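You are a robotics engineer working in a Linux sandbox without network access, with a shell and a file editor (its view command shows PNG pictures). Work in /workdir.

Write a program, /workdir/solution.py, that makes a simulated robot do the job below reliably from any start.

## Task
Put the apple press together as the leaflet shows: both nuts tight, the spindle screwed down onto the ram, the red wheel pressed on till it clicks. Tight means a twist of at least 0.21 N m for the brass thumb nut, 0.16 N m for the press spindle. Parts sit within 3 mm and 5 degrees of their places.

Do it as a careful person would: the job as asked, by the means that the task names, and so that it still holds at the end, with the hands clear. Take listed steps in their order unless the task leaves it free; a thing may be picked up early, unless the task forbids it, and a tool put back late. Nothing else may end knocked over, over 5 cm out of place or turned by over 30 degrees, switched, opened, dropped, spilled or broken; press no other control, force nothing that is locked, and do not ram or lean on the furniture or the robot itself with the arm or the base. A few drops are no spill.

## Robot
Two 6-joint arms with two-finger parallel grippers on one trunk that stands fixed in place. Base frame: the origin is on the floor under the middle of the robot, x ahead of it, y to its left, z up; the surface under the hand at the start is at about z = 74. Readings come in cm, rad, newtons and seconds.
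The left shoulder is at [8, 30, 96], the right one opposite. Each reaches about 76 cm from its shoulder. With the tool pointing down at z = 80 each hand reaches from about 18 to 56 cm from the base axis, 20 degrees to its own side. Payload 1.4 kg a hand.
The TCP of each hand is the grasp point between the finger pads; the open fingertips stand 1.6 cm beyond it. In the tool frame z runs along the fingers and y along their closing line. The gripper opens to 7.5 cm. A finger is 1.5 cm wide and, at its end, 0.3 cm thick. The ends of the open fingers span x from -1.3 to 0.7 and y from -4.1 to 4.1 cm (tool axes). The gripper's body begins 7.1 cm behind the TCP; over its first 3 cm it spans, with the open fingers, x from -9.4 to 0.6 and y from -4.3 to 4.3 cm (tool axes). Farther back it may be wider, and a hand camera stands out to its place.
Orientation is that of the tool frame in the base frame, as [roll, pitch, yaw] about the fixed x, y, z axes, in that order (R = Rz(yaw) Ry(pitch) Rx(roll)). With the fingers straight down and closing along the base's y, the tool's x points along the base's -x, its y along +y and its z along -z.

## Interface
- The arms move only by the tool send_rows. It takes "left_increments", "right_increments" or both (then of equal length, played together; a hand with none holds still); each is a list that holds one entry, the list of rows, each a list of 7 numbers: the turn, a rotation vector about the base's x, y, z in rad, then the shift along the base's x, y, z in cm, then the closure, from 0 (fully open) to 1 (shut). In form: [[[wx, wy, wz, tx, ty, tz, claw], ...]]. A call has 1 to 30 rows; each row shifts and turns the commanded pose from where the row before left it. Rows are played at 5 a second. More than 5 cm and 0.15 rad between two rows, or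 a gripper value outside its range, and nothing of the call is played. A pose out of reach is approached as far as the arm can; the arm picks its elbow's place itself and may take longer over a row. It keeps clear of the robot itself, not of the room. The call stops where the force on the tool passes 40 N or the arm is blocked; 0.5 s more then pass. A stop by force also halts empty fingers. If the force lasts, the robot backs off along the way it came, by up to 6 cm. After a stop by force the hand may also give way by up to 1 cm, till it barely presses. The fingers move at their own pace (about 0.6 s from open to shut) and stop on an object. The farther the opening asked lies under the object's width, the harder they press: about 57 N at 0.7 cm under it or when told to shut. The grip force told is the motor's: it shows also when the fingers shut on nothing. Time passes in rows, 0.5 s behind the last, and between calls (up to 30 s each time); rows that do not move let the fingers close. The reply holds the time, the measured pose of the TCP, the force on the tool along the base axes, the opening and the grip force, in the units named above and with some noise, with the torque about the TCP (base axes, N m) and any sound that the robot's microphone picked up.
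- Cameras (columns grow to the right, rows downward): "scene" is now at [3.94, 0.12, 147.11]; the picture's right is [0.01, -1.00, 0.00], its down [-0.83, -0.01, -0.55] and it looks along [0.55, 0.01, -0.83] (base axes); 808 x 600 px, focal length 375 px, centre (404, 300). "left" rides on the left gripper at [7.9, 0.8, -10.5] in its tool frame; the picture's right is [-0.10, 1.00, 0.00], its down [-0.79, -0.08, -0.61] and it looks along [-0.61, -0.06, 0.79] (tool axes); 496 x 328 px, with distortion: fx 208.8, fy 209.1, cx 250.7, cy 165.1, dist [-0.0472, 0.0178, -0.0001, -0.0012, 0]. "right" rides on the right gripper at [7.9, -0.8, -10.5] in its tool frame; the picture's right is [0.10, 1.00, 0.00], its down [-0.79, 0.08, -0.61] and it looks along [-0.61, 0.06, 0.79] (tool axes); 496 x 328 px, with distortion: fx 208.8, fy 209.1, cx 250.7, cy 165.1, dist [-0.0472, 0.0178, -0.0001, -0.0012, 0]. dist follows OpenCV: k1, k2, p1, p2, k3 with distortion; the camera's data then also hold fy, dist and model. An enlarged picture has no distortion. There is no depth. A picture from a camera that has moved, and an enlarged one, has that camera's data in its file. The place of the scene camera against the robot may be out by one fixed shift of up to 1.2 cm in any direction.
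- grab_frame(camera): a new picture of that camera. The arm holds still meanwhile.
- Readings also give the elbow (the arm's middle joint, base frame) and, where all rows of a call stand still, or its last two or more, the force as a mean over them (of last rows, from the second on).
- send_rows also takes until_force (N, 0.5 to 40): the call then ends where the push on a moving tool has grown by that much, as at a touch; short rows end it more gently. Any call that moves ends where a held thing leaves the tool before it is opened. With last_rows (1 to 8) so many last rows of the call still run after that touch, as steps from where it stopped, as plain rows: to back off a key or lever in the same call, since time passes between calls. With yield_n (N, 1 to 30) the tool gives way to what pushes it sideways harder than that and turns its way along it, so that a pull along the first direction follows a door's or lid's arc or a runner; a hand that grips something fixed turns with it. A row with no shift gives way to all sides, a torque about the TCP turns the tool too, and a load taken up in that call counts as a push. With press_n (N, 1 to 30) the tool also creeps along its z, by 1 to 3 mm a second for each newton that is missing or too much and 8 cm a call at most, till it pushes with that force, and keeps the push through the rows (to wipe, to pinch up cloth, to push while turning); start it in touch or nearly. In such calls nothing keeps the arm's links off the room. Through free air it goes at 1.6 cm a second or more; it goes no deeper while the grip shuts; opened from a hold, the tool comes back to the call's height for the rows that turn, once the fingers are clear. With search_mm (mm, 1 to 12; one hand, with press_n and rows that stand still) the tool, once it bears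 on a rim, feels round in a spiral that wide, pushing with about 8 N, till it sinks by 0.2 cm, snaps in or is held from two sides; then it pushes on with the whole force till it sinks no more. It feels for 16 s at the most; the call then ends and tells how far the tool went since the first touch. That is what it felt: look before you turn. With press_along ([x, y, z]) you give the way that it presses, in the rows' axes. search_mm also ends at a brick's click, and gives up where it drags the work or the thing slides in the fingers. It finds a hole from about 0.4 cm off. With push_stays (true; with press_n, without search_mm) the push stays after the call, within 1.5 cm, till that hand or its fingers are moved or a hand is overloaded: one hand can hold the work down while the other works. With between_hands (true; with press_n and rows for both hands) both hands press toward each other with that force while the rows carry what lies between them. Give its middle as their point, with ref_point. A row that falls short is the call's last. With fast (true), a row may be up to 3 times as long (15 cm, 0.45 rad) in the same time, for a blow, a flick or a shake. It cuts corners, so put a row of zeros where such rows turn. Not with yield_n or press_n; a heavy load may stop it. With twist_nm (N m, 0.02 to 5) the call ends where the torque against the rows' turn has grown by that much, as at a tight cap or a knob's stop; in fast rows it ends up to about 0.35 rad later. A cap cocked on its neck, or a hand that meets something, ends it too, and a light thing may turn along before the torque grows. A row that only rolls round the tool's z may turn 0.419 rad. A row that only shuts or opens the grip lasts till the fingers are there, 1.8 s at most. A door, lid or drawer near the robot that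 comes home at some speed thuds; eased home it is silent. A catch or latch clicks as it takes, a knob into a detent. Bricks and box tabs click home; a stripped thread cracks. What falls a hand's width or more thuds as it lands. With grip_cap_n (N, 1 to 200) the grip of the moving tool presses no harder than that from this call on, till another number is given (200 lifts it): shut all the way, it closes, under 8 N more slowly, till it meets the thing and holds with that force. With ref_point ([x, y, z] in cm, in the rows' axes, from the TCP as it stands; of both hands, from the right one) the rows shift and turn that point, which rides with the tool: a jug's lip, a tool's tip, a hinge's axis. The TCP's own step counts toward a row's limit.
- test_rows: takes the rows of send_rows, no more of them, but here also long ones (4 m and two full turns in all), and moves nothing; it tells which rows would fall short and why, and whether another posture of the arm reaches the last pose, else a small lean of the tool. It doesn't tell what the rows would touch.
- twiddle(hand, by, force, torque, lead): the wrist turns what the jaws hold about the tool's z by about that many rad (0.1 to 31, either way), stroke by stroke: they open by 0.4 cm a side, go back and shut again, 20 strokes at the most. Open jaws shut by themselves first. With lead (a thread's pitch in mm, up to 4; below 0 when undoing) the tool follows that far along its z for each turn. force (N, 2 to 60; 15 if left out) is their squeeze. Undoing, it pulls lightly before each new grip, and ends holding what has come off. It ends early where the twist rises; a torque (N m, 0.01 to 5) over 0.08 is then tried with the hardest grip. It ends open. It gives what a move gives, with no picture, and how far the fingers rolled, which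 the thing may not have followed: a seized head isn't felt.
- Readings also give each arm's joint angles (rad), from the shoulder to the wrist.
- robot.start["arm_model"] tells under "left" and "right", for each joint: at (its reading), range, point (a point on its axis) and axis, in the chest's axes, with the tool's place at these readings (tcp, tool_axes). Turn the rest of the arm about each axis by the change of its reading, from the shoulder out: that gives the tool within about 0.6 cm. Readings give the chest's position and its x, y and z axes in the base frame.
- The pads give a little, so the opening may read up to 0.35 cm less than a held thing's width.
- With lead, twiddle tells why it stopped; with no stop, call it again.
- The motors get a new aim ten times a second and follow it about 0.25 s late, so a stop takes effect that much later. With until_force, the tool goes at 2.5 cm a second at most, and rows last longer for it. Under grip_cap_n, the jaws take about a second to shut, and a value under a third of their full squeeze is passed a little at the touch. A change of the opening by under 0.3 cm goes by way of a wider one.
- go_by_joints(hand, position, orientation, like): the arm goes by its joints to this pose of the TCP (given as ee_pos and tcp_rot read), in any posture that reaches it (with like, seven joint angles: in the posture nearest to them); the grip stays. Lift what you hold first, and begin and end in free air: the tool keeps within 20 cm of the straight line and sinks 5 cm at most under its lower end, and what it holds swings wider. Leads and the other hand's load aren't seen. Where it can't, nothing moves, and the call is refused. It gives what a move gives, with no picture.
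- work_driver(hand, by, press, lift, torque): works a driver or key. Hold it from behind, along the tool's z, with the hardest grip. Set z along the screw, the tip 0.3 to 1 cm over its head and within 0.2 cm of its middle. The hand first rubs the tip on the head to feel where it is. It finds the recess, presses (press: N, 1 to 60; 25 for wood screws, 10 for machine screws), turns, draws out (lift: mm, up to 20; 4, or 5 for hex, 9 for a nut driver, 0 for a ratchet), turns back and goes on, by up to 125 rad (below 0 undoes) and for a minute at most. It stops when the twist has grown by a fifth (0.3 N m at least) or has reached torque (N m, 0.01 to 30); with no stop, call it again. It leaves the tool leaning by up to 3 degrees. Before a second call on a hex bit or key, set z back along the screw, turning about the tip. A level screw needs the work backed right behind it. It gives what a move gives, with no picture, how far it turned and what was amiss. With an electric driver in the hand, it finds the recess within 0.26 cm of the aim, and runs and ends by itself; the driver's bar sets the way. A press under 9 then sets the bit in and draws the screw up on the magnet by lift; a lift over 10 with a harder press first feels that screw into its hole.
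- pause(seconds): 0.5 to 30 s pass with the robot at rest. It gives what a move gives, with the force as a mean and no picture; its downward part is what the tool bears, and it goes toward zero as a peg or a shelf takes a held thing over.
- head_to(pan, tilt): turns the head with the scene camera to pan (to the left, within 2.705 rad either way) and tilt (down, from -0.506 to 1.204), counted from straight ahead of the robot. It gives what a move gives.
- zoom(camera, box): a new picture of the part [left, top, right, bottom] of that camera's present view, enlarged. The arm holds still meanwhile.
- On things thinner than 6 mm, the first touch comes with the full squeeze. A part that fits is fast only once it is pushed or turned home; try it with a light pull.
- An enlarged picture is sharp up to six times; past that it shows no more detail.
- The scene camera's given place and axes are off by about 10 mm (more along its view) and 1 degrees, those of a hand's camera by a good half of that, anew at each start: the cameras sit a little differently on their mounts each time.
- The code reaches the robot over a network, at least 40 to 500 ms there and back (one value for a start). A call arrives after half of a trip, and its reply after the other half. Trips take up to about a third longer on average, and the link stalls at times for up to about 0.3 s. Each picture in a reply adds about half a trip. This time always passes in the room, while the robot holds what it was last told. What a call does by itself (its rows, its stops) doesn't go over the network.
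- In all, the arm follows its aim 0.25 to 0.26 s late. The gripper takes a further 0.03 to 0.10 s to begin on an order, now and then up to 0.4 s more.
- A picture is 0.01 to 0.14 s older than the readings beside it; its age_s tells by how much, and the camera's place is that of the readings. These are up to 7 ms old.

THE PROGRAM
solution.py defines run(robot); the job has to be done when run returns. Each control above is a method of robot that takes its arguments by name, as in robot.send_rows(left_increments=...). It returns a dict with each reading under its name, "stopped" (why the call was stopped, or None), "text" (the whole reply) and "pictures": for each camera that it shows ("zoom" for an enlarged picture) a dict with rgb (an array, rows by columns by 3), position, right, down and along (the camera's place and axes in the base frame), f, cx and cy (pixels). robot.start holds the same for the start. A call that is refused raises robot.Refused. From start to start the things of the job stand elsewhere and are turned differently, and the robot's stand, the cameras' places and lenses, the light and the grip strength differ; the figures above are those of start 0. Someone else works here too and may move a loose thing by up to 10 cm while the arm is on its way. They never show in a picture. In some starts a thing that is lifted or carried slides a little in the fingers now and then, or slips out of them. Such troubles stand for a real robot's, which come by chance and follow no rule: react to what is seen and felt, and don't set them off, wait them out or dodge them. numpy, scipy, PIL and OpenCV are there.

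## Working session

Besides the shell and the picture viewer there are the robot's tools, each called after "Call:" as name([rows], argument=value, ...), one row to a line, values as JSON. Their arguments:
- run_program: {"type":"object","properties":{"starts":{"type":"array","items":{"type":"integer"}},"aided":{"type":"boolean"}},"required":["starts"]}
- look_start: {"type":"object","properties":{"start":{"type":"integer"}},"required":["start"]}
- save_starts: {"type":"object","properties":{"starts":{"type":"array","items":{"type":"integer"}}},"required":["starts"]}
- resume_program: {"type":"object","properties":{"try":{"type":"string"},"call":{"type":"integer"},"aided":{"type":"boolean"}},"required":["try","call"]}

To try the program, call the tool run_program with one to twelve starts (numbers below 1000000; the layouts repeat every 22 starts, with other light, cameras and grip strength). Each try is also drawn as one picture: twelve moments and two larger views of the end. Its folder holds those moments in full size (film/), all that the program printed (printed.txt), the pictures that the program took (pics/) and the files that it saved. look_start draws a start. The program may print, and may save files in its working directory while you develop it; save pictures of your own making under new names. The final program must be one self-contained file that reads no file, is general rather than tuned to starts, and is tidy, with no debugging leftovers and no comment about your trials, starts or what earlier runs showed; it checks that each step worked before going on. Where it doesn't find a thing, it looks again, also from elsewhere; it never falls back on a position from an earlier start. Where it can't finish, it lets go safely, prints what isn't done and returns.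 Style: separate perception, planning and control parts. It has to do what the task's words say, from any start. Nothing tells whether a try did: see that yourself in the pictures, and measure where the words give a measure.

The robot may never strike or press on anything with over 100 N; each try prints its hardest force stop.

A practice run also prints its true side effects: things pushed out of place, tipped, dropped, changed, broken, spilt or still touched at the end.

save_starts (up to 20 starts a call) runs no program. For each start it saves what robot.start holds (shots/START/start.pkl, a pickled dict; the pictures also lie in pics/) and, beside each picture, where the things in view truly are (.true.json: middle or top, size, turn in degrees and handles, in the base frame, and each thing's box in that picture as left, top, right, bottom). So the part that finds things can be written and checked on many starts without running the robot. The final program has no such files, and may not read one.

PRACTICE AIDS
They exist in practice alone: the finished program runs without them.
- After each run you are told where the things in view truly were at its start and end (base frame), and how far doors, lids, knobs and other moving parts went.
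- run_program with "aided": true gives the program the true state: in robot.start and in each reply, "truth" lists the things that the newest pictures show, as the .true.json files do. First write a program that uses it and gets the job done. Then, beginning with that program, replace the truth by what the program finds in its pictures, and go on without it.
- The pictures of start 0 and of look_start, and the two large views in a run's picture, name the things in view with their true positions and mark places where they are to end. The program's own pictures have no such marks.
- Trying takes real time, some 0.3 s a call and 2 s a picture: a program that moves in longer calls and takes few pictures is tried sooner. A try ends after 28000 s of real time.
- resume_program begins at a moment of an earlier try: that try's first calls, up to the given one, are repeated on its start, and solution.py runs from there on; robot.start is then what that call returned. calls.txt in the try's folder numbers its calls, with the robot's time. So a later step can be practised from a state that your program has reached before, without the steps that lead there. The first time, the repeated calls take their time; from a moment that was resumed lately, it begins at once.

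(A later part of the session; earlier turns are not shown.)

```bash
cd /workdir; cat src/70_arm.py src/75_sight.py src/77_survey.py
```

```text
# =============================================================================
# Control of the arms
# =============================================================================

FULL_WIDTH = 7.5
PINCH = np.array([0.1, 0, 0.95])


def line_between(a, b, shift=1.0, turn=0.08, about=(0, 0, 0)):
    """Poses from a (left out) to b, with a point of the tool on a straight line."""
    pivot = pose(about)
    step = step_between(a @ pivot, b @ pivot)
    count = int(np.ceil(max(np.linalg.norm(step[:3]) / turn, np.linalg.norm(step[3:]) / shift, 1e-6)))
    return np.array([stepped(a @ pivot, step * (k + 1) / count) @ inv(pivot) for k in range(count)])


class Arm:
    """One arm: its readings, the estimate of where its hand truly is, and its moves."""

    ROW_TURN, ROW_SHIFT = 0.145, 4.8
    STIFFNESS = np.array([8000, 8000, 8000, 1000, 1000, 1000])
    FRICTION = DEG * np.array([0.3, 0.85, 0.5, 0.4, 0.38, 0.38])
    SHAKE = (1.1, -1, 0.9, -0.8, 0.7, -0.6, 0.5, -0.4, 0.3, 0, 0)

    def __init__(self, rig, name, start):
        self.rig, self.name, self.side = rig, name, 1 if name == "left" else -1
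        self.chain = Chain(start["arm_model"][name], np.array(start["chest position"]))
        self.calibration = Calibration(self.chain)
        self.hand = Body(name + " hand", palm_solids(self.side))
        self.fingers = [Body("finger", finger_solids(sign), parent=self.hand) for sign in (-1, 1)]
        self.carriages = [Body("carriage", carriage_solids(sign, sign == self.side), parent=finger)
                          for sign, finger in zip((-1, 1), self.fingers)]
        self.command = self.read_pose(start)
        self.mount = inv(self.command) @ camera_pose(start["pictures"][name])
        self.camera = Camera(name, start["pictures"][name], self.mount, self.hand)
        self.bias, self.bias_count = np.zeros(6), np.zeros(6)
        self.claw, self.held, self.grasp, self.hold_width, self.borne = 0.0, None, None, 0.0, 0.0
        self.read, self.slack = self.chain.inverse(self.command)[0], np.zeros(6)
        self.take(start)

    # -- state ----------------------------------------------------------------

    def read_pose(self, reply):
        return pose(reply[self.name + "_ee_pos"], Rotation.from_euler("xyz", reply[self.name + "_tcp_rot"]).as_matrix())

    def take(self, reply):
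        self.width, self.squeeze = float(reply[self.name + "_width"]), float(reply[self.name + "_gripper_force"])
        self.force, self.torque = np.array(reply[self.name + "_ft_force"]), np.array(reply[self.name + "_wrist_torque"])
        for sign, finger in zip((-1, 1), self.fingers):
            finger.local = pose(Y * sign * self.width / 2)
        self.take_pose(self.read_pose(reply))

    def take_pose(self, reading):
        read = self.chain.inverse(reading)[0]
        moved = np.linalg.norm(step_between(self.chain.forward(self.read), reading) * (10, 10, 10, 1, 1, 1))
        if moved > 0.05:
            self.calibration.fade(min(0.12 + moved / 12, 1))
            self.slack = np.clip(self.slack + (read - self.read) / (0.17 * DEG), -1, 1)
        self.reading, self.read = reading, read
        self.slack = np.where(np.abs(self.lead) > 0.25 * DEG, np.sign(self.lead), self.slack)
        self.estimate()

    def estimate(self):
        self.hand.local = self.calibration.tool(self.read, self.slack)
        self.hand.cov = self.calibration.doubt(self.read, self.slack)

    @property
    def pose(self):
        return self.hand.pose

    @property
    def q(self):
        return self.calibration.angles(self.read, self.slack)

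    @property
    def aim(self):
        return self.chain.inverse(self.command)[0]

    @property
    def lead(self):
        """How far each joint's aim is ahead of the middle of the band in which friction holds it."""
        return self.aim - self.read - self.resting(self.read)

    def bodies(self):
        shoulder, elbow, wrist, flange = self.calibration.links(self.q)[0]
        links = Body("links", [rod(shoulder, elbow, 6), rod(elbow, wrist, 5.5), rod(wrist, flange, 5)])
        return [self.hand, links] + self.fingers + self.carriages

    def angles_for(self, poses):
        """Joint angles for poses near the present one, with all that is known of the errors here."""
        return self.calibration.inverse(poses)[0] - self.calibration.inverse(self.pose)[0] + self.q

    def slopes(self, q, point):
        """Turn of the tool and shift of one of its points for a unit turn of each joint."""
        q = q + self.calibration.state[Calibration.OFFSET]
        slopes = self.chain.jacobian(q)
        slopes[3:] += np.cross(slopes[:3].T, self.chain.forward(q)[:3, :3] @ point).T
        return slopes

    def yielding(self, q, force, point, torque=(0, 0, 0)):
        """How far the joints give way when a point of the tool exerts a force (N) and a torque (N cm)."""
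        return self.slopes(q, point).T @ np.concatenate([torque, force]) / self.STIFFNESS

    def resting(self, q):
        """The offset of the aim at which the joints bear the arm and its load with no help from friction."""
        if self.held is None:
            return self.bias
        middle = apply(inv(self.pose), self.held.bounds()[0])
        return self.bias + self.yielding(q, Z * self.borne * WEIGHTS[self.held.kind], middle)

    # -- moves ----------------------------------------------------------------

    def rows_to(self, aims):
        """Rows that lead the command through the aims (joint angles), rounded as the robot rounds them."""
        rows, command = [], self.command
        for aim in aims:
            start = self.chain.inverse(command)[0]
            for count in itertools.count(1):
                poses = [command, *self.chain.forward(np.linspace(start, aim, count + 1)[1:])]
                steps = np.array([step_between(a, b) for a, b in zip(poses, poses[1:])])
                if np.linalg.norm(steps[:, :3], axis=1).max() < self.ROW_TURN \
                        and np.linalg.norm(steps[:, 3:], axis=1).max() < self.ROW_SHIFT:
                    break
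            for target in poses[1:]:
                step = step_between(command, target)
                rows.append([*step[:3].round(4), *step[3:].round(2), self.claw])
                command = stepped(command, np.array(rows[-1][:6]))
        return rows

    def aims_along(self, path):
        """Aims that run ahead of a path by as much as friction and load hold the joints back."""
        lead = np.clip(self.lead, -self.FRICTION, self.FRICTION)
        aims = []
        for before, after in zip([self.q, *path], path):
            lead = np.clip(lead + (after - before) * self.FRICTION / (0.08 * DEG), -self.FRICTION, self.FRICTION)
            aims.append(after + lead + self.resting(after))
        return aims

    def play(self, aims, **options):
        """Lead the command through some aims; gives the reason if that was stopped."""
        return self.rig.play({self: self.rows_to(aims)}, **options)

    def follow(self, path, **options):
        return self.play(self.aims_along(path), **options)

    def travel(self, path, width=None):
        """Follow a path through free air, and learn from where the joints come to rest."""
        last_leg = path[-1] - (path[-3] if len(path) > 2 else self.q)
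        rows = self.rows_to(self.aims_along(path))
        if width is not None:
            self.claw = 1 - width / FULL_WIDTH
            rows.append([0] * 6 + [self.claw])
        stopped = self.rig.play({self: rows})
        if not stopped and (self.held is None or WEIGHTS[self.held.kind] < 0.5):
            telling = np.abs(last_leg) > 0.6 * DEG
            self.bias_count += telling
            surprise = np.clip(self.lead - np.sign(last_leg) * self.FRICTION, -0.8 * DEG, 0.8 * DEG)
            self.bias = self.bias + telling * surprise / np.minimum(self.bias_count + 1, 8)
        return stopped

    def slide_to(self, target, shift=1.0):
        return self.follow(self.angles_for(line_between(self.pose, target, shift, about=PINCH)))

    def slide(self, offset, shift=1.0):
        return self.slide_to(shifted(self.pose, offset), shift)

    def relax(self):
        """Take all push out of the joints."""
        return self.play([self.read + self.resting(self.read)])

    def error(self, target, point):
        """The turn, and the shift of a point of the tool, that are still wanting to a target."""
        return step_between(self.pose @ pose(point), target @ pose(point))

    def anchor(self):
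        """Set the command anew, to where the arm stands, after a stop has left it unknown."""
        self.command = self.chain.forward(self.read + self.resting(self.read))
        self.rig.take(self.rig.robot.go_by_joints(hand=self.name, position=self.command[:3, 3].tolist(),
                                                  orientation=Rotation.from_matrix(self.command[:3, :3]).as_euler("xyz").tolist()))

    def shake_to(self, aim):
        """Shake the wrist less and less about an aim, so that friction leaves it near there."""
        return self.play([aim + DEG * np.array([0, 0, 0, 1, 1, 1]) * size for size in self.SHAKE])

    def settle_to(self, aim):
        """Rise a little and come down on an aim anew, shaking the other joints; small moves would stick and jump."""
        lead, lift = self.FRICTION * (0, 1, 1, 0, 0, 0), DEG * np.array([0, 0.65, 0.5, 0, 0, 0])
        shake = DEG * np.array([0.5, 0, 0, 1, 1, 1])
        return self.play([aim + shake * size + lead * (1 if k > 2 else -1) - lift * ramp(k, 8, 2) for k, size in enumerate(self.SHAKE)])

    def set_width(self, width, **options):
        self.claw = float(np.clip(1 - width / FULL_WIDTH, 0, 1))
        return self.rig.play({self: [[0] * 6 + [self.claw]]}, **options)


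class Rig:
    """The robot with its two arms."""

    def __init__(self, robot):
        self.robot = robot
        self.arms = self.left, self.right = [Arm(self, name, robot.start) for name in ("left", "right")]
        self.text = ""

    def other(self, arm):
        return self.right if arm is self.left else self.left

    def take(self, reply):
        self.text = reply["text"]
        for arm in self.arms:
            arm.take(reply)

    def play(self, rows, **options):
        """Play rows for one arm or both; gives the reason if they were stopped."""
        length = max(len(own) for own in rows.values())
        for first in range(0, length, 30):
            batch = {}
            for arm, own in rows.items():
                own = (own + [[0] * 6 + [arm.claw]] * length)[first:min(first + 30, length)]
                batch[arm.name + "_increments"] = [[[float(value) for value in row] for row in own]]
                for row in own:
                    arm.command = stepped(arm.command, np.array(row[:6]))
            reply = self.robot.send_rows(**batch, **options)
            if reply["stopped"]:
                for arm in rows:
                    arm.command = arm.read_pose(reply)
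            self.take(reply)
            if reply["stopped"]:
                return reply["stopped"]
        return None


# =============================================================================
# Perception: looking with the cameras
# =============================================================================

class Sight:
    """Takes pictures and fits the world model to them."""

    HEAD_TILT = 0.95

    def __init__(self, rig, world):
        self.rig, self.world = rig, world
        self.head = None

    def bodies(self):
        return [self.world.table] + self.world.parts + [body for arm in self.rig.arms for body in arm.bodies()]

    def _zoom(self, name, frame):
        return self.rig.robot.zoom(camera=name, box=[float(value) for value in frame])["pictures"]["zoom"]

    def panorama(self):
        """The whole table, put together from six enlarged pictures of the head camera."""
        first = self.head is None
        if first:
            self.rig.take(self.rig.robot.head_to(pan=0.0, tilt=self.HEAD_TILT))
            self.head = Camera("scene", self.rig.robot.start["pictures"]["scene"], np.eye(4))
        tile = self.head.size / 3
        tiles = [[self._zoom("scene", [*corner, *(corner + tile)]) for corner in tile * [(k, row) for k in range(3)]]
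                 for row in (0.4, 1.4)]
        view = View(dict(tiles[0][0], rgb=np.vstack([np.hstack([t["rgb"] for t in row]) for row in tiles])), self.head)
        if first:
            self.head.local = camera_pose(tiles[0][0])
            self.head.balance(view, grid((38, 80), (-50, 50), 1.5))
        return view

    def head_view(self, points, border=1.0):
        return View(self._zoom("scene", self.head.frame_round(points, border, 6)), self.head)

    def hand_view(self, arm, points=None, border=1.0):
        frame = [0, 0, *arm.camera.size] if points is None else arm.camera.frame_round(points, border, 4)
        picture = self._zoom(arm.name, frame)
        reading = camera_pose(picture) @ inv(arm.mount)
        if np.linalg.norm(reading[:3, 3] - arm.reading[:3, 3]) > 0.07:
            arm.take_pose(reading)
        return View(picture, arm.camera)

    def fit_mount(self, arm):
        """Find where the camera truly sits on the hand, from the outlines of the fingers."""
        tips = [apply(finger.pose, [(0.7, 0, 1.5), (0.9, 0, -4)]) for finger in arm.fingers]
        view = self.hand_view(arm, np.vstack(tips), 1.5)
        fit = Fit([view], arm.fingers, self.bodies(), [arm.camera], passes=4)
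        good = min(fit.support.values()) > 0.5
        if good:
            arm.camera.cov = fit.covariance(arm.camera) + spread(0.15, 0.03)
        else:
            fit.undo()
        return good

    def fix(self, arm, views, landmarks, loose=(), before=None, needed=0.5):
        """Fit the hand's pose and the loose things to the views; keeps the result only if the pictures bear it out."""
        fit = Fit(views, [*landmarks, *loose], self.bodies(), [arm.hand, *loose])
        fit.good = all(fit.support[body] > needed and fit.seen[body] > 12 for body in loose) \
            and (not landmarks or any(fit.support[body] > needed and fit.seen[body] > 30 for body in landmarks))
        if not fit.good:
            fit.undo()
            return fit
        if before:
            fit.recall(*before)
        for body in loose:
            body.cov = fit.covariance(body) + spread(0.1, 0.02)
        arm.calibration.learn(arm.read, arm.slack, arm.pose, fit.covariance(arm.hand))
        arm.estimate()
        return fit


# =============================================================================
# Perception: the survey of the table
# =============================================================================

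KIT = ("beam", "ram", "wheel", "black hoop", "flanged hoop", "nut", "nut", "spindle") + ("stave",) * 12
PLACES = grid((18, 82), (-75, 75), 0.5)
PLACES = PLACES[np.hypot(PLACES[:, 0] - 6, np.abs(PLACES[:, 1]) - 30) < 78]


class Survey:
    """Finds the things on the table and keeps the world model up to date."""

    def __init__(self, sight):
        self.sight, self.world = sight, sight.world
        self.clues = None

    def missing(self):
        kinds = list(KIT)
        for part in self.world.parts:
            if part.kind in kinds:
                kinds.remove(part.kind)
        return kinds

    def first(self):
        """Find everything; this also fixes the head camera against the table."""
        self.world.parts = []
        view = self.sight.panorama()
        self.clues = Clues(view)
        press = self._find_fixture("press", grid((30, 75), (-35, 35), 1.0), spread((0.02, 0.02, 4), (1.5, 1.5, 0.01)))
        self._find_fixture("leaflet", grid((press.position[0] + 8, 100), (-40, 40), 0.7), spread((0, 1.5, 3), (0.8, 0.8, 0.1)))
        self._find_fixture("rack", grid((18, 75), (-60, 60), 0.8), spread((0.02, 0.02, 4), (1, 1, 0.01)))
        for kind in ("beam", "ram", "block", "wheel", "black hoop", "flanged hoop", "nut", "nut", "spindle"):
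            self.search(kind, [self.clues])
        self._refit_all(view)
        for stave in self.world.all("stave"):
            stave.attach(None)
        points = grid((14, 84), (-75, 75), 1.0)
        self.world.floor = points[self.clues.on_table(points)]

    def _find_fixture(self, kind, places, cov):
        guesses = likely_poses([self.clues], kind, np.eye(4), places, 1)
        if not guesses:
            raise Setback(f"the {kind} is not to be seen")
        part, head = Part(kind, guesses[0][1], cov=cov), self.sight.head
        staves = [Part("stave", part.pose @ pose(slot)) for slot in RACK_SLOTS if kind == "rack"]
        for stave in staves:
            stave.attach(part)
        self.world.parts += [part] + staves
        targets, free = [part] + staves, [part]
        if kind == "press":
            head.cov, free = spread((1, 1, 0), (0, 0, 1.5)), [part, head]
        elif kind == "rack":
            press = self.world.one("press")
            press.cov, targets, free = resting_spread(press, 0.5, 0.3), targets + [press], [part, head, press]
        fit = Fit([self.clues.view], targets, self.sight.bodies(), free, passes=4)
        if head in free:
            head.cov = fit.covariance(head)
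        if fit.support[part] < 0.5 and kind != "leaflet":
            raise Setback(f"the {kind} is not clearly seen")
        self.clues.explain([part] + staves)
        return part

    def _refit_all(self, view):
        head, bodies = self.sight.head, self.sight.bodies()
        targets = [part for part in self.world.parts if part.kind != "leaflet"]
        free = [part for part in targets if part.parent is None]
        for last in (False, True):
            for part in free:
                part.cov = resting_spread(part, 1, 2)
            head.cov = spread((1, 1, 0), (0, 0, 1.5))
            fit = Fit([view], targets, bodies, [head] + free, passes=2, seek=False)
            weak = [part for part in free if fit.support[part] < 0.9]
            if last or not weak:
                break
            for part in weak:
                part.cov = resting_spread(part, 0.5, 4)
                Fit([view], [target for target in targets if part in target.lineage()], bodies, [part], passes=2)

    def search(self, kind, clues, rests=(np.eye(4),)):
        part = find(kind, clues, self.sight.bodies(), PLACES, rests)
        if part is not None:
            self.world.parts.append(part)
            for clue in clues:
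                clue.explain([part])
        return part
```

```bash
cd /workdir; cat src/80_routes.py src/82_grasps.py src/83_planner.py src/84_seats.py
```

```text
# =============================================================================
# Planning: clearances and routes
# =============================================================================

LEVERS = np.array([60, 60, 45, 30, 24, 16])


def carry(poses, points):
    """Points of a frame at each of many poses."""
    return np.einsum("nij,pj->npi", poses[:, :3, :3], points) + poses[:, None, :3, 3]


def link_spheres(arm, qs):
    """Centres and radii of spheres round an arm's links."""
    (shoulder, elbow, wrist, flange), rotation = arm.calibration.links(qs)
    motor = -4.0 * rotation[..., 0]
    centres = [flange, flange + motor, wrist, wrist + motor] + [wrist + (elbow - wrist) * k for k in (0.25, 0.5, 0.75, 1)] \
        + [elbow + (shoulder - elbow) * k for k in (0.3, 0.6)]
    return np.stack(centres, -2), np.array([4, 4, 4.2, 4.2, 4.5, 5.5, 6.5, 7, 6, 6])


def hand_spheres(arm, qs):
    """A few coarse spheres round a gripper."""
    points = np.array([(-0.5, 0, -0.5), (-4, 0, -7), (-4.4, 0, -13), CAMERA_BOX * (1, arm.side, 1), (3, 0, -12)])
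    return carry(arm.calibration.forward(qs), points), np.array([4.5, 7.5, 4, 2.5, 3])


class Space:
    """What an arm, with what it holds, has to keep clear of."""

    WIDE = 3.0

    def __init__(self, arm, obstacles, width, load=None, other=None):
        self.arm, self.obstacles = arm, obstacles
        self.outline = gripper_outline(arm.side, round(width, 1))
        if load is not None:
            self.outline += load
        self.other = None
        if other is not None:
            spheres = [link_spheres(other, other.q[None]), hand_spheres(other, other.q[None])]
            self.other = np.vstack([s[0][0] for s in spheres]), np.concatenate([s[1] for s in spheres])

    def gaps(self, qs, floor=0.0):
        """The clearance at each set of joint angles; the table counts as lower by floor."""
        arm = self.arm
        tools = arm.calibration.forward(qs)
        links, radii = link_spheres(arm, qs)
        points = carry(tools, self.outline.points)
        gaps = np.minimum(clearance(self.obstacles, points, self.outline.radii, self.WIDE),
                          clearance(self.obstacles, links, radii, self.WIDE))
        gaps = np.minimum(gaps, (points[..., 2] - self.outline.radii).min(1) - TABLE_TOP + floor)
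        gaps = np.minimum(gaps, (links[..., 2] - radii).min(1) - TABLE_TOP)
        camera = carry(tools, (CAMERA_BOX * (1, arm.side, 1))[None])
        gaps = np.minimum(gaps, 3 * (np.linalg.norm(links[:, 4:] - camera, axis=-1) - (5, 5.5, 6, 6, 6, 6)).min(1))
        if self.other is not None:
            hand, hand_radii = hand_spheres(arm, qs)
            centres, radii = np.concatenate([links, hand], 1), np.concatenate([radii, hand_radii])
            apart = np.linalg.norm(centres[:, :, None] - self.other[0], axis=-1) - radii[:, None] - self.other[1]
            gaps = np.minimum(gaps, apart.min((1, 2)))
        return gaps

    def route(self, start, goal):
        """Joint angles along a clear way, closer together where it is narrow; None if none is found."""
        ends = self.gaps(np.array([start, goal]))
        best, best_want = None, np.inf
        for number, vias in enumerate(self._detours(start, goal)):
            path = self._densify([start, *vias, goal])
            travel = np.cumsum(np.append(0, np.abs(np.diff(path, axis=0) * LEVERS).max(1)))
            away = np.array([travel, travel[-1] - travel])
            needed = np.minimum((ends[:, None] + 0.05 * np.maximum(away - 12, 0)).min(0) - 0.2, 0.7)
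            liked = np.minimum((ends[:, None] + 0.15 * away).min(0) - 0.25, 2.2)
            if np.any(self.gaps(path[2::4]) < needed[2::4]):
                continue
            gaps = self.gaps(path)
            want = np.max(liked - gaps)
            if np.all(gaps >= needed) and want < best_want:
                best, best_want = self._pace(path, gaps), want
            if best_want <= 0.05 * number:
                break
        return best

    def _detours(self, start, goal):
        calibration = self.arm.calibration
        yield []
        ends = calibration.forward(np.array([start, goal]))
        for rises in ((0, 5), (5, 0), (5, 5), (0, 11), (11, 0), (5, 11), (11, 5), (11, 11), (18, 11), (11, 18), (20, 20)):
            vias = [self._lifted(q, tool, rise) for q, tool, rise in zip((start, goal), ends, rises) if rise]
            yield vias
        random = np.random.default_rng(1)
        for _ in range(60):
            back = [shifted(tool, Z * random.uniform(0, 10) - tool[:3, 2] * random.uniform(0, 8)) for tool in ends]
            vias, margins = calibration.inverse(np.array(back))
            vias = [via if margin > 0 else q for via, margin, q in zip(vias, margins, (start, goal))]
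            middle = (vias[0] + vias[1]) / 2 + random.normal((0, -0.3, -0.1, 0, 0, 0), 0.25)
            yield [vias[0], np.clip(middle, self.arm.chain.low + 0.1, self.arm.chain.high - 0.1), vias[1]]

    def _lifted(self, q, tool, rise):
        lifted, margin = self.arm.calibration.inverse(shifted(tool, Z * rise))
        return lifted if margin > 0.02 else q - np.array([0, rise / 50, 0, 0, 0, 0])

    @staticmethod
    def _densify(corners):
        path = [corners[0]]
        for a, b in zip(corners, corners[1:]):
            path += list(np.linspace(a, b, int(np.abs((b - a) * LEVERS).max() / 1.2) + 2)[1:])

    @staticmethod
    def _pace(path, gaps):
        near = np.array([gaps[max(k - 3, 0):k + 4].min() for k in range(len(path))])
        kept, k = [], 0
        while k < len(path) - 1:
            k = min(k + (4 if near[k:k + 5].min() > 2.9 else 2 if near[k] > 1.2 else 1), len(path) - 1)
            kept.append(path[k])
        return kept


# =============================================================================
# Planning: grasps
# =============================================================================


class Grasp:
    """A pose of the tool in a part's frame: the fingertips meet at a point, leaning about their closing line."""

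    def __init__(self, point, azimuth, lean, width, merit=0.0):
        closing = heading(azimuth * DEG)
        approach = rot(closing * lean * DEG) @ -Z
        rotation = np.column_stack([np.cross(closing, approach), closing, approach])
        self.tool = pose(np.asarray(point) - rotation @ PINCH, rotation)
        self.lean, self.width, self.merit = lean, width, merit
        outline = gripper_outline(1, width)
        self.clears_table = np.min(apply(self.tool, outline.points)[:, 2] - outline.radii) > -0.2


def stave_grasps():
    for depth, merit in ((0.25, -0.6), (0.6, -0.25), (1.1, -0.1), (1.8, 0), (3.2, 0)):
        for lean in range(-80, 41, 10):
            point = (STAVE_LENGTH - depth) * Z
            yield Grasp(point, 90, lean, 2.4, merit - 0.004 * abs(lean))
            for aside in (0, -0.6 * np.sign(lean)) if abs(lean) > 15 else (0,):
                yield Grasp(point + aside * -Y, 0, lean, 1.0, merit - 0.004 * abs(lean) - 0.1 * abs(aside))


def hoop_grasps(wall, wall_merit):
    for lean, azimuth in itertools.product(range(-55, 31, 5), (90, 270)):
        for out, height, merit in ((7.7, 0.7, 0), (8.1, 0.8, -0.1), (8.4, 1.1, -0.4)):
            yield Grasp((out, 0, height), azimuth, lean, 0.96, merit)
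    for azimuth in range(30, 151, 15):
        for lean, flip in itertools.product(range(-50, 31, 10), (0, 180)):
            yield Grasp((6.61 - wall / 2) * heading(azimuth * DEG) + 0.75 * Z, azimuth + flip, lean, wall, wall_merit)


def beam_grasps():
    for along, lean in itertools.product((-7, -4, 0, 4, 7), range(-60, 31, 5)):
        yield Grasp((along, 0, 1.2), 90, lean, 3.6, -0.07 * abs(along))
    for azimuth, lean in itertools.product(range(0, 180, 15), range(0, 66, 8)):
        yield Grasp((0, 0, 3.25), azimuth, -lean, 2.96, -1.0)


def round_grasps(width, heights, azimuth=0):
    for (height, merit), lean in itertools.product(heights, range(-79, 21, 3)):
        yield Grasp((0, 0, height), azimuth, lean, width, merit - 0.003 * abs(lean))


GRASPS = {
    "stave": list(stave_grasps()),
    "black hoop": list(hoop_grasps(0.26, -0.3)),
    "flanged hoop": list(hoop_grasps(1.41, -0.8)),
    "ram": list(round_grasps(2.96, [(7.6, 0), (8.4, -0.1), (5.5, -0.1)])),
    "beam": list(beam_grasps()),
    "nut": list(round_grasps(3.08, [(1.1, 0), (1.35, -0.3)])),
    "spindle": list(round_grasps(2.76, [(8.0, 0)], 30)),
    "wheel": list(round_grasps(3.18, [(1.6, 0), (1.95, -0.2)])),
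}
TURNING_GRASPS = {"nut": [Grasp(1.1 * Z, 0, -lean, 3.08, -0.003 * lean) for lean in (35, 45, 55, 65)],
                  "spindle": [Grasp(8.1 * Z, 30, -lean, 3.2, -0.003 * lean) for lean in (40, 50, 60, 70)]}


def symmetries(kind):
    """The turns about its own axis that leave a thing looking the same."""
    return np.array([upright(0, 0, 0, yaw) for yaw in np.arange(0, 359 * DEG, PERIODS[kind] or 12 * DEG)])


class Station:
    """Where a part is picked up or put down, and the ways there: offsets of the part, from the last to the first.

    The fingers need some room beyond the part's width. The part may be let go
    early, by some cm above its place, at some cost.
    """

    def __init__(self, where, ways, room, early=((0.0, 0.0),)):
        self.where, self.ways, self.room, self.early = where, ways, room, early


class Choice:
    """The best way to use one grasp at one station."""

    def __init__(self, rating, where, way, early):
        self.rating, self.where, self.way, self.early = rating, where, way, early


class Transfer:
    """One arm takes a part from where it is to a station."""

    def __init__(self, arm, part, grasp, source, get, station, put):
        self.arm, self.part, self.grasp = arm, part, grasp
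        self.source, self.get, self.station, self.put = source, get, station, put
        self.rating = grasp.merit + get.rating + put.rating


class Sweep:
    """One arm turns a part by some angle with each stroke, beginning with the grasp at a pose."""

    ROOM = 2.0

    def __init__(self, rating, arm, grasp, where, angle):
        self.rating, self.arm, self.grasp, self.where, self.angle = rating, arm, grasp, where, angle


def resting_place(kind, where):
    """The station of a part that rests, or is to rest, on the table or in the rack."""
    if kind == "stave":
        return Station(where, [[5 * Z]], 1.2)
    return Station(where, [[4 * Z] if kind in ("ram", "spindle") else [4 * Z, 10 * Z]], 1.6)


# =============================================================================
# Planning: which arm takes which part where, and with which grasp
# =============================================================================

def best_of(moves):
    return max((move for move in moves if move is not None), key=lambda move: move.rating, default=None)


def favourites(choices, count=14):
    """The better half of the choices that also serve on the table, thinned out evenly."""
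    ranked = sorted((grasp for grasp in choices if grasp.clears_table), key=lambda grasp: -choices[grasp].rating - grasp.merit)
    ranked = ranked[:max(count, len(ranked) // 2)]
    return {grasp: choices[grasp] for grasp in ranked[::max(len(ranked) // count, 1)]}


class Planner:
    """Rates grasps by reach and room: 0 is at ease, -2 is awkward."""

    OTHER_WAY, REGRASP, AWKWARD = 0.5, 0.8, -2.3

    def __init__(self, rig, world):
        self.rig, self.world = rig, world

    @staticmethod
    def _reach(arm, tools, offsets):
        """Joint angles for tool poses at some offsets, and the poses' ratings for reach alone."""
        qs, margins = arm.calibration.inverse(np.array([pose(offset) @ tools for offset in offsets]))
        margin = margins.min(0)
        rating = -1.2 * ramp(margin, 0.25, 0) ** 2 - 0.05 * np.sum(qs[0, ..., 4:] ** 2, -1)
        return qs, np.where(margin > 0.015, rating, -np.inf)

    def _rate(self, space, tools, offsets, ratings):
        """Lowers the ratings of tool poses that lack room or reach at some offsets, to -inf for impossible ones."""
        qs, reach = self._reach(space.arm, tools, offsets)
        gap = np.where(np.isfinite(reach + ratings), np.inf, -1.0)
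        for q in qs:
            alive = np.flatnonzero(gap > 0.05)
            if len(alive):
                gap[alive] = np.minimum(gap[alive], space.gaps(q[alive], floor=0.25))
        room = -1.5 * ramp(gap, 0.6, 0) ** 2 - 0.3 * ramp(gap, 2, 0)
        return np.where(gap > 0.05, np.minimum(reach + room, ratings), -np.inf)

    def choices(self, arm, kind, station, obstacles, grasps=None):
        """For each grasp that serves at a station: the best of the part's symmetric poses."""
        grasps = GRASPS[kind] if grasps is None else grasps
        wheres = station.where @ symmetries(kind)
        found = {}
        for width in {grasp.width for grasp in grasps}:
            alike = [grasp for grasp in grasps if grasp.width == width]
            tools = (wheres @ np.array([grasp.tool for grasp in alike])[:, None]).reshape(-1, 4, 4)
            space = Space(arm, obstacles, width + station.room)
            ways = np.array([self._rate(space, tools, way, np.zeros(len(tools))) - self.OTHER_WAY * number
                             for number, way in enumerate(station.ways)])
            for early, cost in station.early:
                ratings = self._rate(space, tools, [early * Z], ways.max(0)).reshape(len(alike), -1) - cost
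                for grasp, row, best_ways in zip(alike, ratings, ways.argmax(0).reshape(ratings.shape)):
                    k = row.argmax()
                    if row[k] > (found[grasp].rating if grasp in found else -np.inf):
                        found[grasp] = Choice(row[k], wheres[k], station.ways[best_ways[k]], early)
        return found

    def ease(self, kind, station, obstacles, grasps=None):
        """The best rating that any arm gets at a station; grasps may be given for each arm."""
        return max((choice.rating + grasp.merit for arm in self.rig.arms
                    for grasp, choice in self.choices(arm, kind, station, obstacles, grasps and grasps[arm]).items()), default=-9)

    def direct(self, parts, station):
        """The best way to take one of some like parts to a station in one go, or None."""
        moves = []
        for arm in self.rig.arms:
            nearest = sorted(parts, key=lambda part: np.linalg.norm(part.position[:2] - arm.chain.origin[:2]))
            puts = self.choices(arm, parts[0].kind, station, self.world.obstacles(nearest[0]))
            for part in nearest[:5] if puts else ():
                source = resting_place(part.kind, part.pose)
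                gets = self.choices(arm, part.kind, source, self.world.obstacles(part), list(puts))
                moves += [Transfer(arm, part, grasp, source, get, station, puts[grasp]) for grasp, get in gets.items()]
        return best_of(moves)

    def by_way_of(self, wheres, part, seat, later=()):
        """The best way to set a part down in one of some poses, from where it can go on to its seat, or None.

        Later bodies will stand in the way by the time that it goes on.
        """
        kind, source, now = part.kind, resting_place(part.kind, part.pose), self.world.obstacles(part)
        gets = {arm: favourites(self.choices(arm, kind, source, now)) for arm in self.rig.arms}
        puts = {arm: favourites(self.choices(arm, kind, seat, now + list(later))) for arm in self.rig.arms}
        room = clearance(now, carry(wheres, part_outline(kind).points[::3]), 0, 12)
        detour = np.linalg.norm(wheres[:, :2, 3] - part.position[:2], axis=1) \
            + 2 * np.linalg.norm(wheres[:, :2, 3] - seat.where[:2, 3], axis=1)
        bonus = np.where(room > 2.5, 0.03 * room, -np.inf) - 0.003 * detour
        hope = self._hope(kind, wheres, gets) + np.maximum(self._hope(kind, wheres, puts), -6) + bonus
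        moves = []
        for k in [k for k in np.argsort(-hope)[:24] if np.isfinite(hope[k]) and any(puts.values())]:
            station = resting_place(kind, wheres[k])
            move = best_of(Transfer(arm, part, grasp, source, gets[arm][grasp], station, put) for arm in self.rig.arms
                           for grasp, put in self.choices(arm, kind, station, now, list(gets[arm])).items())
            if move is not None:
                onward = [get.rating + grasp.merit + puts[arm][grasp].rating for arm in self.rig.arms
                          for grasp, get in self.choices(arm, kind, station, now + list(later), list(puts[arm])).items()]
                move.rating = 0.6 * move.rating + max(onward, default=-6) + bonus[k] - self.REGRASP
                moves.append(move)
        return best_of(moves)

    def _hope(self, kind, wheres, choices):
        """For each pose of a part, the best rating that some grasps might get there if nothing were in the way."""
        hope = np.full(len(wheres), -np.inf)
        alike = wheres[:, None] @ symmetries(kind)[::1 if PERIODS[kind] else 3]
        for arm, own in choices.items():
            for grasp, choice in own.items():
                reach = self._reach(arm, alike @ grasp.tool, [0 * Z, 8 * Z])[1].max(1)
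                hope = np.maximum(hope, reach + choice.rating + grasp.merit)
        return hope

    def next_move(self, parts, seat):
        """The best next move toward filling a seat with one of some like parts, or None."""
        move = self.direct(parts, seat)
        if move is None or move.rating < self.AWKWARD:
            wheres = self.world.resting_poses(seat.kind)
            move = best_of([move] + [self.by_way_of(wheres, part, seat) for part in parts[:2]])
        return move

    def blocker(self, parts, seat):
        """The loose part that most hinders filling a seat, if there is one."""
        def ease(*except_for):
            obstacles = self.world.obstacles(*parts, *except_for)
            return self.ease(seat.kind, seat, obstacles) \
                + max(self.ease(seat.kind, resting_place(seat.kind, part.pose), obstacles) for part in parts[:2])

        spots = np.array([seat.where[:2, 3]] + [part.position[:2] for part in parts[:2]])
        near = [other for other in self.world.obstacles(*parts) if not other.fitted and other.kind != "stave"
                and np.linalg.norm(spots - other.position[:2], axis=1).min() < 28]
        needed = ease() + 0.7
        gains = {other: ease(other) for other in near}
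        return max((other for other in near if gains[other] > needed), key=gains.get, default=None)

    def shut_in(self, part, later):
        """Whether a part would be much harder to take once some later bodies stand in the press."""
        source, now = resting_place(part.kind, part.pose), self.world.obstacles(part)
        then = self.ease(part.kind, source, now + later)
        return then < -0.9 and self.ease(part.kind, source, now) > then + 0.3

    def aside(self, part, seat, later):
        """The best way to set a part down where it is out of the way of the work, or None."""
        wheres = self.world.resting_poses(part.kind)
        offsets = wheres[:, :2, 3] - self.world.one("press").position[:2]
        apart = np.linalg.norm(wheres[:, :2, 3] - part.position[:2], axis=1) > 10
        return self.by_way_of(wheres[apart & (offsets[:, 1] < -23)], part, seat, later)

    def sweep(self, part, seat):
        """The best way to turn a part clockwise on its seat, stroke by stroke, or None."""
        step, count = 4 * DEG, 90
        wheres = np.array([seat.where @ upright(0, 0, 0, -k * step) for k in range(count)])
        sweeps = []
        for arm, grasp in itertools.product(self.rig.arms, TURNING_GRASPS[part.kind]):
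            space = Space(arm, self.world.obstacles(part), grasp.width + Sweep.ROOM)
            ratings = np.tile(self._rate(space, wheres @ grasp.tool, [0 * Z, (seat.thread.travel + 1) * Z], np.zeros(count)), 2)
            for first, length in itertools.product(range(count), range(8, 32)):
                rating = 0.07 * length + ratings[first:first + length + 1].min() + grasp.merit
                if np.isfinite(rating):
                    sweeps.append(Sweep(rating, arm, grasp, wheres[first], length * step))
        return best_of(sweeps)

    def stave_order(self, seats, staves):
        """The order in which to fill the pockets: the one that can best be filled last is taken out first."""
        fixed = [body for body in self.world.obstacles() if body.fitted]
        usable = {}
        for arm in self.rig.arms:
            nearest = min(staves, key=lambda stave: np.linalg.norm(stave.position - arm.chain.origin))
            usable[arm] = list(self.choices(arm, "stave", resting_place("stave", nearest.pose), fixed)) or None
        stand_ins = {seat: Part("stave", seat.where) for seat in seats}
        order = []
        while stand_ins:
            order.insert(0, max(stand_ins, key=lambda seat: self.ease(
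                "stave", seat, fixed + [part for other, part in stand_ins.items() if other is not seat], usable)))
            del stand_ins[order[0]]
        return order


# =============================================================================
# Planning: where each part belongs
# =============================================================================

class Thread:
    """A screw thread: its pitch and travel, the twist (N m) to tighten it by, and a grip (N) that slips not far above that."""

    def __init__(self, pitch, travel, twist, grip):
        self.pitch, self.travel, self.twist, self.grip = pitch, travel, twist, grip


THREADS = {"nut": Thread(0.125, 0.72, 0.38, 38), "spindle": Thread(0.4, 1.5, 0.3, 22)}


class Seat(Station):
    """A part's place in the press, which it enters at some depth above, within some tolerance sideways."""

    def __init__(self, kind, where, depth, within, ways=None, room=0.8, early=((0.0, 0.0),)):
        ways = ways or [[(depth + 2.5) * Z], [(depth + 1.5) * Z - 2 * X]]
        super().__init__(where, [[(depth + 0.8) * Z] + way for way in ways], room, early)
        self.kind, self.depth, self.within, self.thread = kind, depth, within, THREADS.get(kind)
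        self.part = None


def stave_seats(press):
    seats = []
    for number in range(12):
        where = press.pose @ upright(0, 0, 0, number * 30 * DEG) @ pose((POCKET_RADIUS, 0, POCKET_FLOOR))
        ways = [[1.2 * where[:3, 0] + height * Z for height in (3.4, 11.5)], [3.4 * Z - 3.5 * where[:3, 0]]]
        seats.append(Seat("stave", where, RING_TOP - POCKET_FLOOR, 0.07, ways, 0.4, ((0, 0), (0.7, 0.15), (1.2, 0.4), (1.5, 0.8))))
    return seats


def other_seats(press):
    def at(height, y=0.0, yaw=0.0):
        return press.pose @ upright(0, y, height, yaw)

    stave_top = POCKET_FLOOR + STAVE_LENGTH
    ram_top = RING_TOP + RAM_HEIGHT
    return [Seat("black hoop", at(RING_TOP), stave_top - RING_TOP, 0.07, early=((0, 0), (0.7, 0.2), (1.5, 0.5), (2.5, 1.0))),
            Seat("flanged hoop", at(stave_top - 1.4), 1.4, 0.07),
            Seat("ram", at(RING_TOP), stave_top + 0.2 - RING_TOP, 0.1, early=((0, 0), (0.6, 0.4))),
            Seat("beam", at(POST_TOP, yaw=90 * DEG), STUD_TOP - POST_TOP, 0.06, early=((0, 0), (0.6, 0.3), (1.2, 0.7))),
            *[Seat("nut", at(POST_TOP + BEAM_HEIGHT, side * POST_Y), STUD_TOP - POST_TOP - BEAM_HEIGHT, 0.06,
                   early=((THREADS["nut"].travel, 0),)) for side in (-1, 1)],
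            Seat("spindle", at(ram_top), POST_TOP + BUSH_TOP - ram_top, 0.08, early=((THREADS["spindle"].travel, 0),)),
            Seat("wheel", at(ram_top + HEX_TOP), PIN_TOP - HEX_TOP, 0.06)]
```

```bash
cd /workdir; cat src/85_moves.py src/87_handling.py src/88_fastening.py
```

```text
# =============================================================================
# Control: moves through free air, and getting to know the arms
# =============================================================================

def tool_rotation(azimuth, lean, roll=0.0):
    """The tool pointing down, leaning outward along an azimuth."""
    return rot(Z * azimuth) @ rot(Y * (np.pi - lean)) @ rot(Z * roll)


class Mover:
    """Moves the arms along clear routes."""

    def __init__(self, sight):
        self.sight, self.rig, self.world = sight, sight.rig, sight.world

    @staticmethod
    def parking(arm):
        return np.array([arm.side * 1.3, 0, 1.3, 1.2, 0, 0])

    def space(self, arm, width=0.0):
        load = None if arm.held is None else part_outline(arm.held.kind).moved(arm.held.local)
        return Space(arm, self.world.obstacles(), max(width, arm.width), load, self.rig.other(arm))

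    def clear_the_view(self):
        """Raise both hands from where they start and swing them to the sides."""
        rows = {arm: arm.rows_to([arm.chain.inverse(shifted(arm.command, 9 * Z))[0], self.parking(arm)]) for arm in self.rig.arms}
        stopped = self.rig.play(rows)
        if stopped:
            raise Setback(f"the arms were stopped: {stopped}")

    def park(self, arm):
        if np.abs(arm.q - self.parking(arm)).max() > 0.1:
            self._travel(arm, self.parking(arm))

    def go(self, arm, target, width=None):
        """Go to a tool pose or to joint angles with the other arm out of the way; on the way, open to a width."""
        self.park(self.rig.other(arm))
        if np.ndim(target) == 2:
            target, margin = arm.calibration.inverse(target)
            if margin < -0.02:
                raise Setback(f"out of reach for the {arm.name} arm")
        self._travel(arm, target, width)

    def _travel(self, arm, goal, width=None):
        path = self.space(arm).route(arm.q, goal)
        if path is None:
            raise Setback(f"no clear way for the {arm.name} arm")
        stopped = arm.travel(path, width)
        if stopped:
            raise Setback(f"the {arm.name} arm was stopped: {stopped}")

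    def viewpoints(self, arm, point, distances, count):
        """Joint angles from which the hand camera looks at a point, as different from each other as may be."""
        bearing = np.arctan2(*(point - arm.chain.origin)[1::-1])
        tools = []
        for turn, lean, roll, distance in itertools.product((0, -25, 25, -50, 50), (20, 0, 35, 50), (0, -30, 30), distances):
            rotation = tool_rotation(bearing + turn * DEG, lean * DEG, roll * DEG) @ arm.camera.local[:3, :3]
            if rotation[2, 2] < -0.3:
                tools.append(pose(point - distance * rotation[:, 2], rotation) @ inv(arm.camera.local))
        qs, margins = arm.calibration.inverse(np.array(tools))
        qs = qs[margins > 0.12]
        qs = qs[self.space(arm).gaps(qs) > 2.9] if len(qs) else qs
        chosen = list(qs[:1])
        while 0 < len(chosen) < min(count, len(qs)):
            chosen.append(qs[np.linalg.norm(qs[:, None] - np.array(chosen), axis=-1).min(1).argmax()])
        return chosen

    def calibrate(self, arm):
        """Measure how the camera sits on the hand, then learn the arm's errors from views of the press."""
        self._measure_mount(arm)
        press = self.world.one("press")
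        good = 0
        for q in self.viewpoints(arm, press.position + 7 * Z, (30, 26, 36), 7):
            self.go(arm, q)
            landmarks = [part for part in self.world.parts if part.kind in ("press", "rack")]
            good += self.sight.fix(arm, [self.sight.hand_view(arm, corners_of(press), 2)], landmarks).good
            if good == 4:
                return
        if good < 2:
            raise Setback(f"the {arm.name} hand's camera does not find the press")

    def _measure_mount(self, arm):
        spots = [pose((x, arm.side * y, TABLE_TOP + z), tool_rotation(0, -12 * DEG))
                 for z in (13, 18) for x, y in ((30, 52), (36, 55), (34, 45), (38, 38))]
        qs, margins = arm.calibration.inverse(np.array(spots))
        for number, q in enumerate(qs[(margins > 0.05) & (self.space(arm).gaps(qs) > 2.9)]):
            self.go(arm, q, FULL_WIDTH)
            if number == 0:
                view = self.sight.hand_view(arm)
                arm.camera.balance(view, view.on_plane(view.size * grid((0.1, 0.9), (0.25, 0.6), 0.05)[:, :2], TABLE_TOP))
            if self.sight.fit_mount(arm):
                arm.set_width(3.0)
                self.sight.fit_mount(arm)
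                return
        raise Setback(f"the {arm.name} hand's camera does not find its fingers")


# =============================================================================
# Control: picking up, lining up and letting go
# =============================================================================

def spread_about(body, point, turn, shift):
    """Covariance of a body that may turn about a point of its parent's frame, and shift."""
    lever = np.eye(6)
    lever[3:, :3] = np.cross(np.eye(3), body.local[:3, 3] - point).T
    return lever @ spread(turn, shift) @ lever.T


def between_pads(in_hand, grasp):
    """The pads centre a part between them and align it; the rest of its pose stays as it was."""
    off = step_between(pose(PINCH), in_hand @ grasp.tool @ pose(PINCH)) * (0, 1, 0, 1, 0, 1)
    return stepped(pose(PINCH), off) @ pose(-PINCH) @ inv(grasp.tool)


class Handler:
    """Handles single parts, watching with the hand camera and the head camera."""

    def __init__(self, mover):
        self.mover, self.sight, self.rig, self.world = mover, mover.sight, mover.rig, mover.world

    def look(self, arm, part, also=(), before=None, border=2.0):
        """Fit the hand and a part to both cameras' views of that part and of some more points."""
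        points = np.vstack([corners_of(part), *also])
        views = [self.sight.hand_view(arm, points, border), self.sight.head_view(points, border)]
        landmarks = [other for other in self.world.obstacles(part) if other.kind != "leaflet"
                     and np.linalg.norm(other.position[:2] - part.position[:2]) < 22]
        return self.sight.fix(arm, views, landmarks, [part], before=before).good

    def check(self, arm, stopped=None):
        if arm.held is not None and arm.width < arm.hold_width - 0.25:
            raise Setback(f"the {arm.held.kind} slipped out of the fingers")
        if stopped:
            raise Setback(f"the {arm.name} arm was stopped: {stopped}")

    def reach(self, arm, target, within=0.15, shift=1.0):
        """Bring the fingertips to their place along a straight line, by the readings alone."""
        trim = np.zeros(6)
        for attempt in range(5):
            wanting = arm.error(target, PINCH)
            miss = max(np.linalg.norm(wanting[3:]), 8 * np.linalg.norm(wanting[:3]))
            if miss < within + 0.02 * attempt:
                break
            if miss > 0.7 and attempt < 2:
                self.check(arm, arm.slide_to(target, shift))
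            else:
                goal = arm.angles_for(target)
                self.check(arm, arm.settle_to(goal + arm.resting(goal) + trim))
                trim += np.clip(0.45 * (goal - arm.q), -0.3 * DEG, 0.3 * DEG)

    # -- picking up and letting go --------------------------------------------

    def pick(self, move):
        """Take a part from where it rests and lift it."""
        arm, part, grasp, way = move.arm, move.part, move.grasp, move.get.way
        part.local = move.get.where
        self.mover.go(arm, shifted(part.pose @ grasp.tool, way[-1]), grasp.width + move.source.room)
        arm.anchor()
        for offset in way[::-1]:
            self.reach(arm, shifted(part.pose @ grasp.tool, offset), 0.8, 2.0)
            part.cov = resting_spread(part, 0.1, 1.5) if part.kind == "stave" else resting_spread(part, 0.4, 3)
            if not self.look(arm, part):
                raise Setback(f"the {part.kind} is not where it was")
        self.reach(arm, shifted(part.pose @ grasp.tool, way[0]), 0.3)
        self.reach(arm, part.pose @ grasp.tool, 0.17, 0.7)
        in_hand = inv(arm.pose) @ part.pose
        arm.set_width(0)
        if abs(arm.width + 0.1 - grasp.width) > 0.3:
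            raise Setback(f"the fingers did not close on the {part.kind}")
        self._take(arm, part, grasp, in_hand)
        self.check(arm, arm.slide(way[0], 0.7))

    @staticmethod
    def _take(arm, part, grasp, in_hand):
        part.parent, part.local = arm.hand, between_pads(in_hand, grasp)
        part.cov = spread_about(part, PINCH, (1, 2.5, 1), (0.2, 0.06, 0.2))
        arm.held, arm.grasp, arm.borne, arm.hold_width = part, grasp, 1.0, arm.width

    def release(self, arm, rise):
        """Let go, opening as far as there is room, and rise clear."""
        part = arm.held
        part.attach(None)
        arm.held = None
        arm.relax()
        way_up = arm.angles_for(np.array([shifted(arm.pose, Z * height) for height in (0, rise / 2)]))
        rooms = [room for room in (2.4, 1.6, 1.1, 0.7)
                 if Space(arm, self.world.obstacles(part), arm.grasp.width + room).gaps(way_up, 1).min() > 0.2]
        arm.set_width(arm.grasp.width + max(rooms, default=0.45))
        self.check(arm, arm.slide(rise * Z, 0.8))

    # -- lining up and fitting ------------------------------------------------

    def watch(self, arm, goal):
        """See how the held part lies in the hand and against its goal."""
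        part = arm.held
        self.check(arm)
        before = part, part.local, part.cov + spread_about(part, PINCH, (0.3, 0.5, 0.3), 0.04)
        for turn, shift in (((0.7, 4, 0.7), (0.5, 0.06, 0.5)), ((2, 15, 2), (1.0, 0.1, 1.0))):
            part.local = between_pads(part.local, arm.grasp)
            part.cov = spread_about(part, PINCH, turn, shift)
            if self.look(arm, part, [goal[:3, 3]], before):
                return
        raise Setback(f"the {part.kind} is not seen in the hand")

    @staticmethod
    def offset(arm, goal):
        """The turn and shift that the held part still needs to reach a goal."""
        return step_between(arm.held.pose, goal)

    def bring(self, arm, where, within=0.3, shift=1.0):
        self.reach(arm, where @ inv(arm.held.local), within, shift)

    def carry(self, move):
        """Carry the held part along a station's way, looking at each point of it."""
        arm, goal = move.arm, move.put.where
        self.mover.go(arm, shifted(goal, move.put.way[-1]) @ inv(move.part.local))
        for offset in move.put.way[:0:-1]:
            self.bring(arm, shifted(goal, offset), 0.6)
            self.watch(arm, shifted(goal, move.put.way[0]))

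    @staticmethod
    def drift(arm):
        """How the held part moves for each cm that the shoulder alone lowers it."""
        motion = arm.slopes(arm.q, arm.held.local[:3, 3])[3:, 1]
        return motion / -motion[2]

    def wanting(self, arm, entry):
        """The turn and the sideways shift by which the shoulder alone would miss the entry."""
        step = self.offset(arm, entry)
        step[3:] += self.drift(arm) * step[5]
        return step

    def line_up(self, arm, entry, within, tries=5):
        """With the wrist alone, bring the held part where the shoulder would lower it onto the entry.

        Gives the number of corrections made.
        """
        weights = np.array([1 / (3 * DEG), 1 / (3 * DEG), 1 / (0.3 * DEG), 50, 50, 0])
        trim = np.zeros(6)
        for attempt in range(tries):
            wanting = self.wanting(arm, entry)
            if np.linalg.norm(wanting[3:5]) < within and abs(wanting[2]) < 0.6 * DEG:
                return attempt
            slopes = arm.slopes(arm.q, arm.held.local[:3, 3])[:, 3:]
            slopes[3:] += np.outer(self.drift(arm), slopes[5])
            goal = arm.read + np.append(np.zeros(3), np.linalg.lstsq(slopes * weights[:, None], wanting * weights, rcond=None)[0])
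            self.check(arm, arm.shake_to(goal + arm.resting(goal) + trim))
            trim[3:] += (goal - arm.read)[3:] / (attempt + 1.5)
        return tries

    def hover(self, arm, entry, within, height=0.8):
        """Hold the part just above an entry, lined up with it as the cameras tell."""
        for _ in range(3):
            self.bring(arm, shifted(entry, -height * self.drift(arm)), 0.3)
            self.watch(arm, entry)
            wanting = self.wanting(arm, entry)
            if np.linalg.norm(wanting[3:5]) < 0.4 and np.linalg.norm(wanting[:3]) < 2 * DEG and self.offset(arm, entry)[5] < -0.3:
                break
        if self.line_up(arm, entry, within):
            self.watch(arm, entry)
            self.line_up(arm, entry, within)

    def dip(self, arm, depth):
        """Lower the held part by the shoulder alone."""
        shoulder = np.eye(6)[1]
        change = shoulder * depth / -arm.slopes(arm.q, arm.held.local[:3, 3])[5, 1]
        aim = arm.read + arm.resting(arm.q) + shoulder * arm.FRICTION
        self.check(arm, arm.play([aim + change * share for share in np.linspace(0, 1, int(depth / 0.3) + 2)]))

    def enter(self, arm, entry, within):
        """Get the held part started in its seat, trying again where it lands on the rim."""
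        for _ in range(7):
            self.hover(arm, entry, within)
            print('   before dip',self.wanting(arm,entry)[3:5],self.offset(arm,entry)[:3]/DEG,'h %.2f'%-self.offset(arm,entry)[5])
            self.dip(arm, 1.6 - self.offset(arm, entry)[5])
            print('   after dip',self.offset(arm,entry)[3:],self.offset(arm,entry)[:3]/DEG)
            if self.offset(arm, entry)[5] > 0.45:
                return
        raise Setback(f"the {arm.held.kind} does not go into its place")

    def lower(self, arm, where):
        """Lower a part that has entered its seat."""
        for beyond in (0.3, 1.2, 2.4):
            self.check(arm, arm.slide_to(shifted(where, -beyond * Z) @ inv(arm.held.local), 0.5))
            print('   lowered',self.offset(arm,where)[3:],self.offset(arm,where)[:3]/DEG)
            if self.offset(arm, where)[5] > -0.25:
                return


# =============================================================================
# Control: screwing parts down
# =============================================================================

class Fastener:
    """Turns nuts and the spindle. The tool leans, so each stroke swings the whole hand round the thread's axis."""

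    FRICTION_TWIST = 0.15

    def __init__(self, handler):
        self.handler, self.mover, self.rig = handler, handler.mover, handler.rig

    @staticmethod
    def _arc(arm, tool, axis, angle, drop, step):
        shares = np.linspace(0, 1, int(abs(angle) / step) + 2)[1:]
        return arm.angles_for(np.array([shifted(turned(tool, Z * angle * k, axis), -Z * drop * k) for k in shares]))

    def _height(self, arm, part, seat):
        """How far a part on its thread stands above its seat."""
        part.cov = spread((0.4, 0.4, 20 if PERIODS[part.kind] else 0), (0.06, 0.06, 0.2))
        if not self.handler.look(arm, part):
            raise Setback(f"the {part.kind} is not seen on its thread")
        return part.position[2] - seat.where[2, 3]

    def screw(self, part, seat, sweep):
        """Screw a part that rests on its thread down till it is tight."""
        arm, thread, width = sweep.arm, seat.thread, sweep.grasp.width + sweep.ROOM
        drop = thread.pitch * sweep.angle / (2 * np.pi)

        def start():
            return pose(part.position, sweep.where[:3, :3]) @ sweep.grasp.tool

        self.mover.go(arm, shifted(start(), 2.5 * Z), width)
        arm.anchor()
        for stroke in range(int(1.6 * thread.travel / drop) + 6):
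            if stroke % 3 == 0 or part.position[2] - seat.where[2, 3] < 2 * drop + 0.1:
                height = self._height(arm, part, seat)
                print('  stroke',stroke,'height %.2f'%height,'yaw %.0f'%(yaw_of(part.pose)/DEG))
            self.handler.reach(arm, start(), 0.3, 0.7)
            tight, angle = self._stroke(arm, part, thread, sweep, height < drop + 0.1)
            height -= drop * angle / sweep.angle
            part.local = shifted(part.pose @ upright(0, 0, 0, -angle), (max(height, 0) + seat.where[2, 3] - part.position[2]) * Z)
            arm.relax()
            arm.set_width(width, grip_cap_n=200)
            if tight:
                return self.handler.check(arm, arm.slide(3 * Z))
            self.handler.check(arm, arm.follow(self._arc(arm, turned(start(), -Z * angle, part.position), part.position, angle, 0, 8 * DEG)))
        raise Setback(f"the {part.kind} does not get tight")

    def _stroke(self, arm, part, thread, sweep, feeling):
        """Grip and turn; when feeling for the end, in short steps. Gives whether it is tight, and the angle turned."""
        arm.set_width(0, grip_cap_n=thread.grip)
        if not 2.4 < arm.width < 3.4:
            raise Setback(f"the fingers did not close on the {part.kind}")
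        first, drop = arm.pose, thread.pitch * sweep.angle / (2 * np.pi)
        aims = arm.aims_along(self._arc(arm, first, part.position, -sweep.angle, drop + 0.05, (4 if feeling else 6) * DEG))
        for batch in [[aim] for aim in aims] if feeling else [aims]:
            self.handler.check(arm, arm.play(batch))
            angle = -step_between(first, arm.pose)[2]
            print('     %.0f Tz %.2f'%(angle/DEG,arm.torque[2]),arm.force,'w',arm.width,arm.squeeze,(apply(arm.pose,PINCH)-part.position).round(2))
            if feeling and arm.torque[2] > thread.twist + self.FRICTION_TWIST:
                return True, angle
        return False, angle
```

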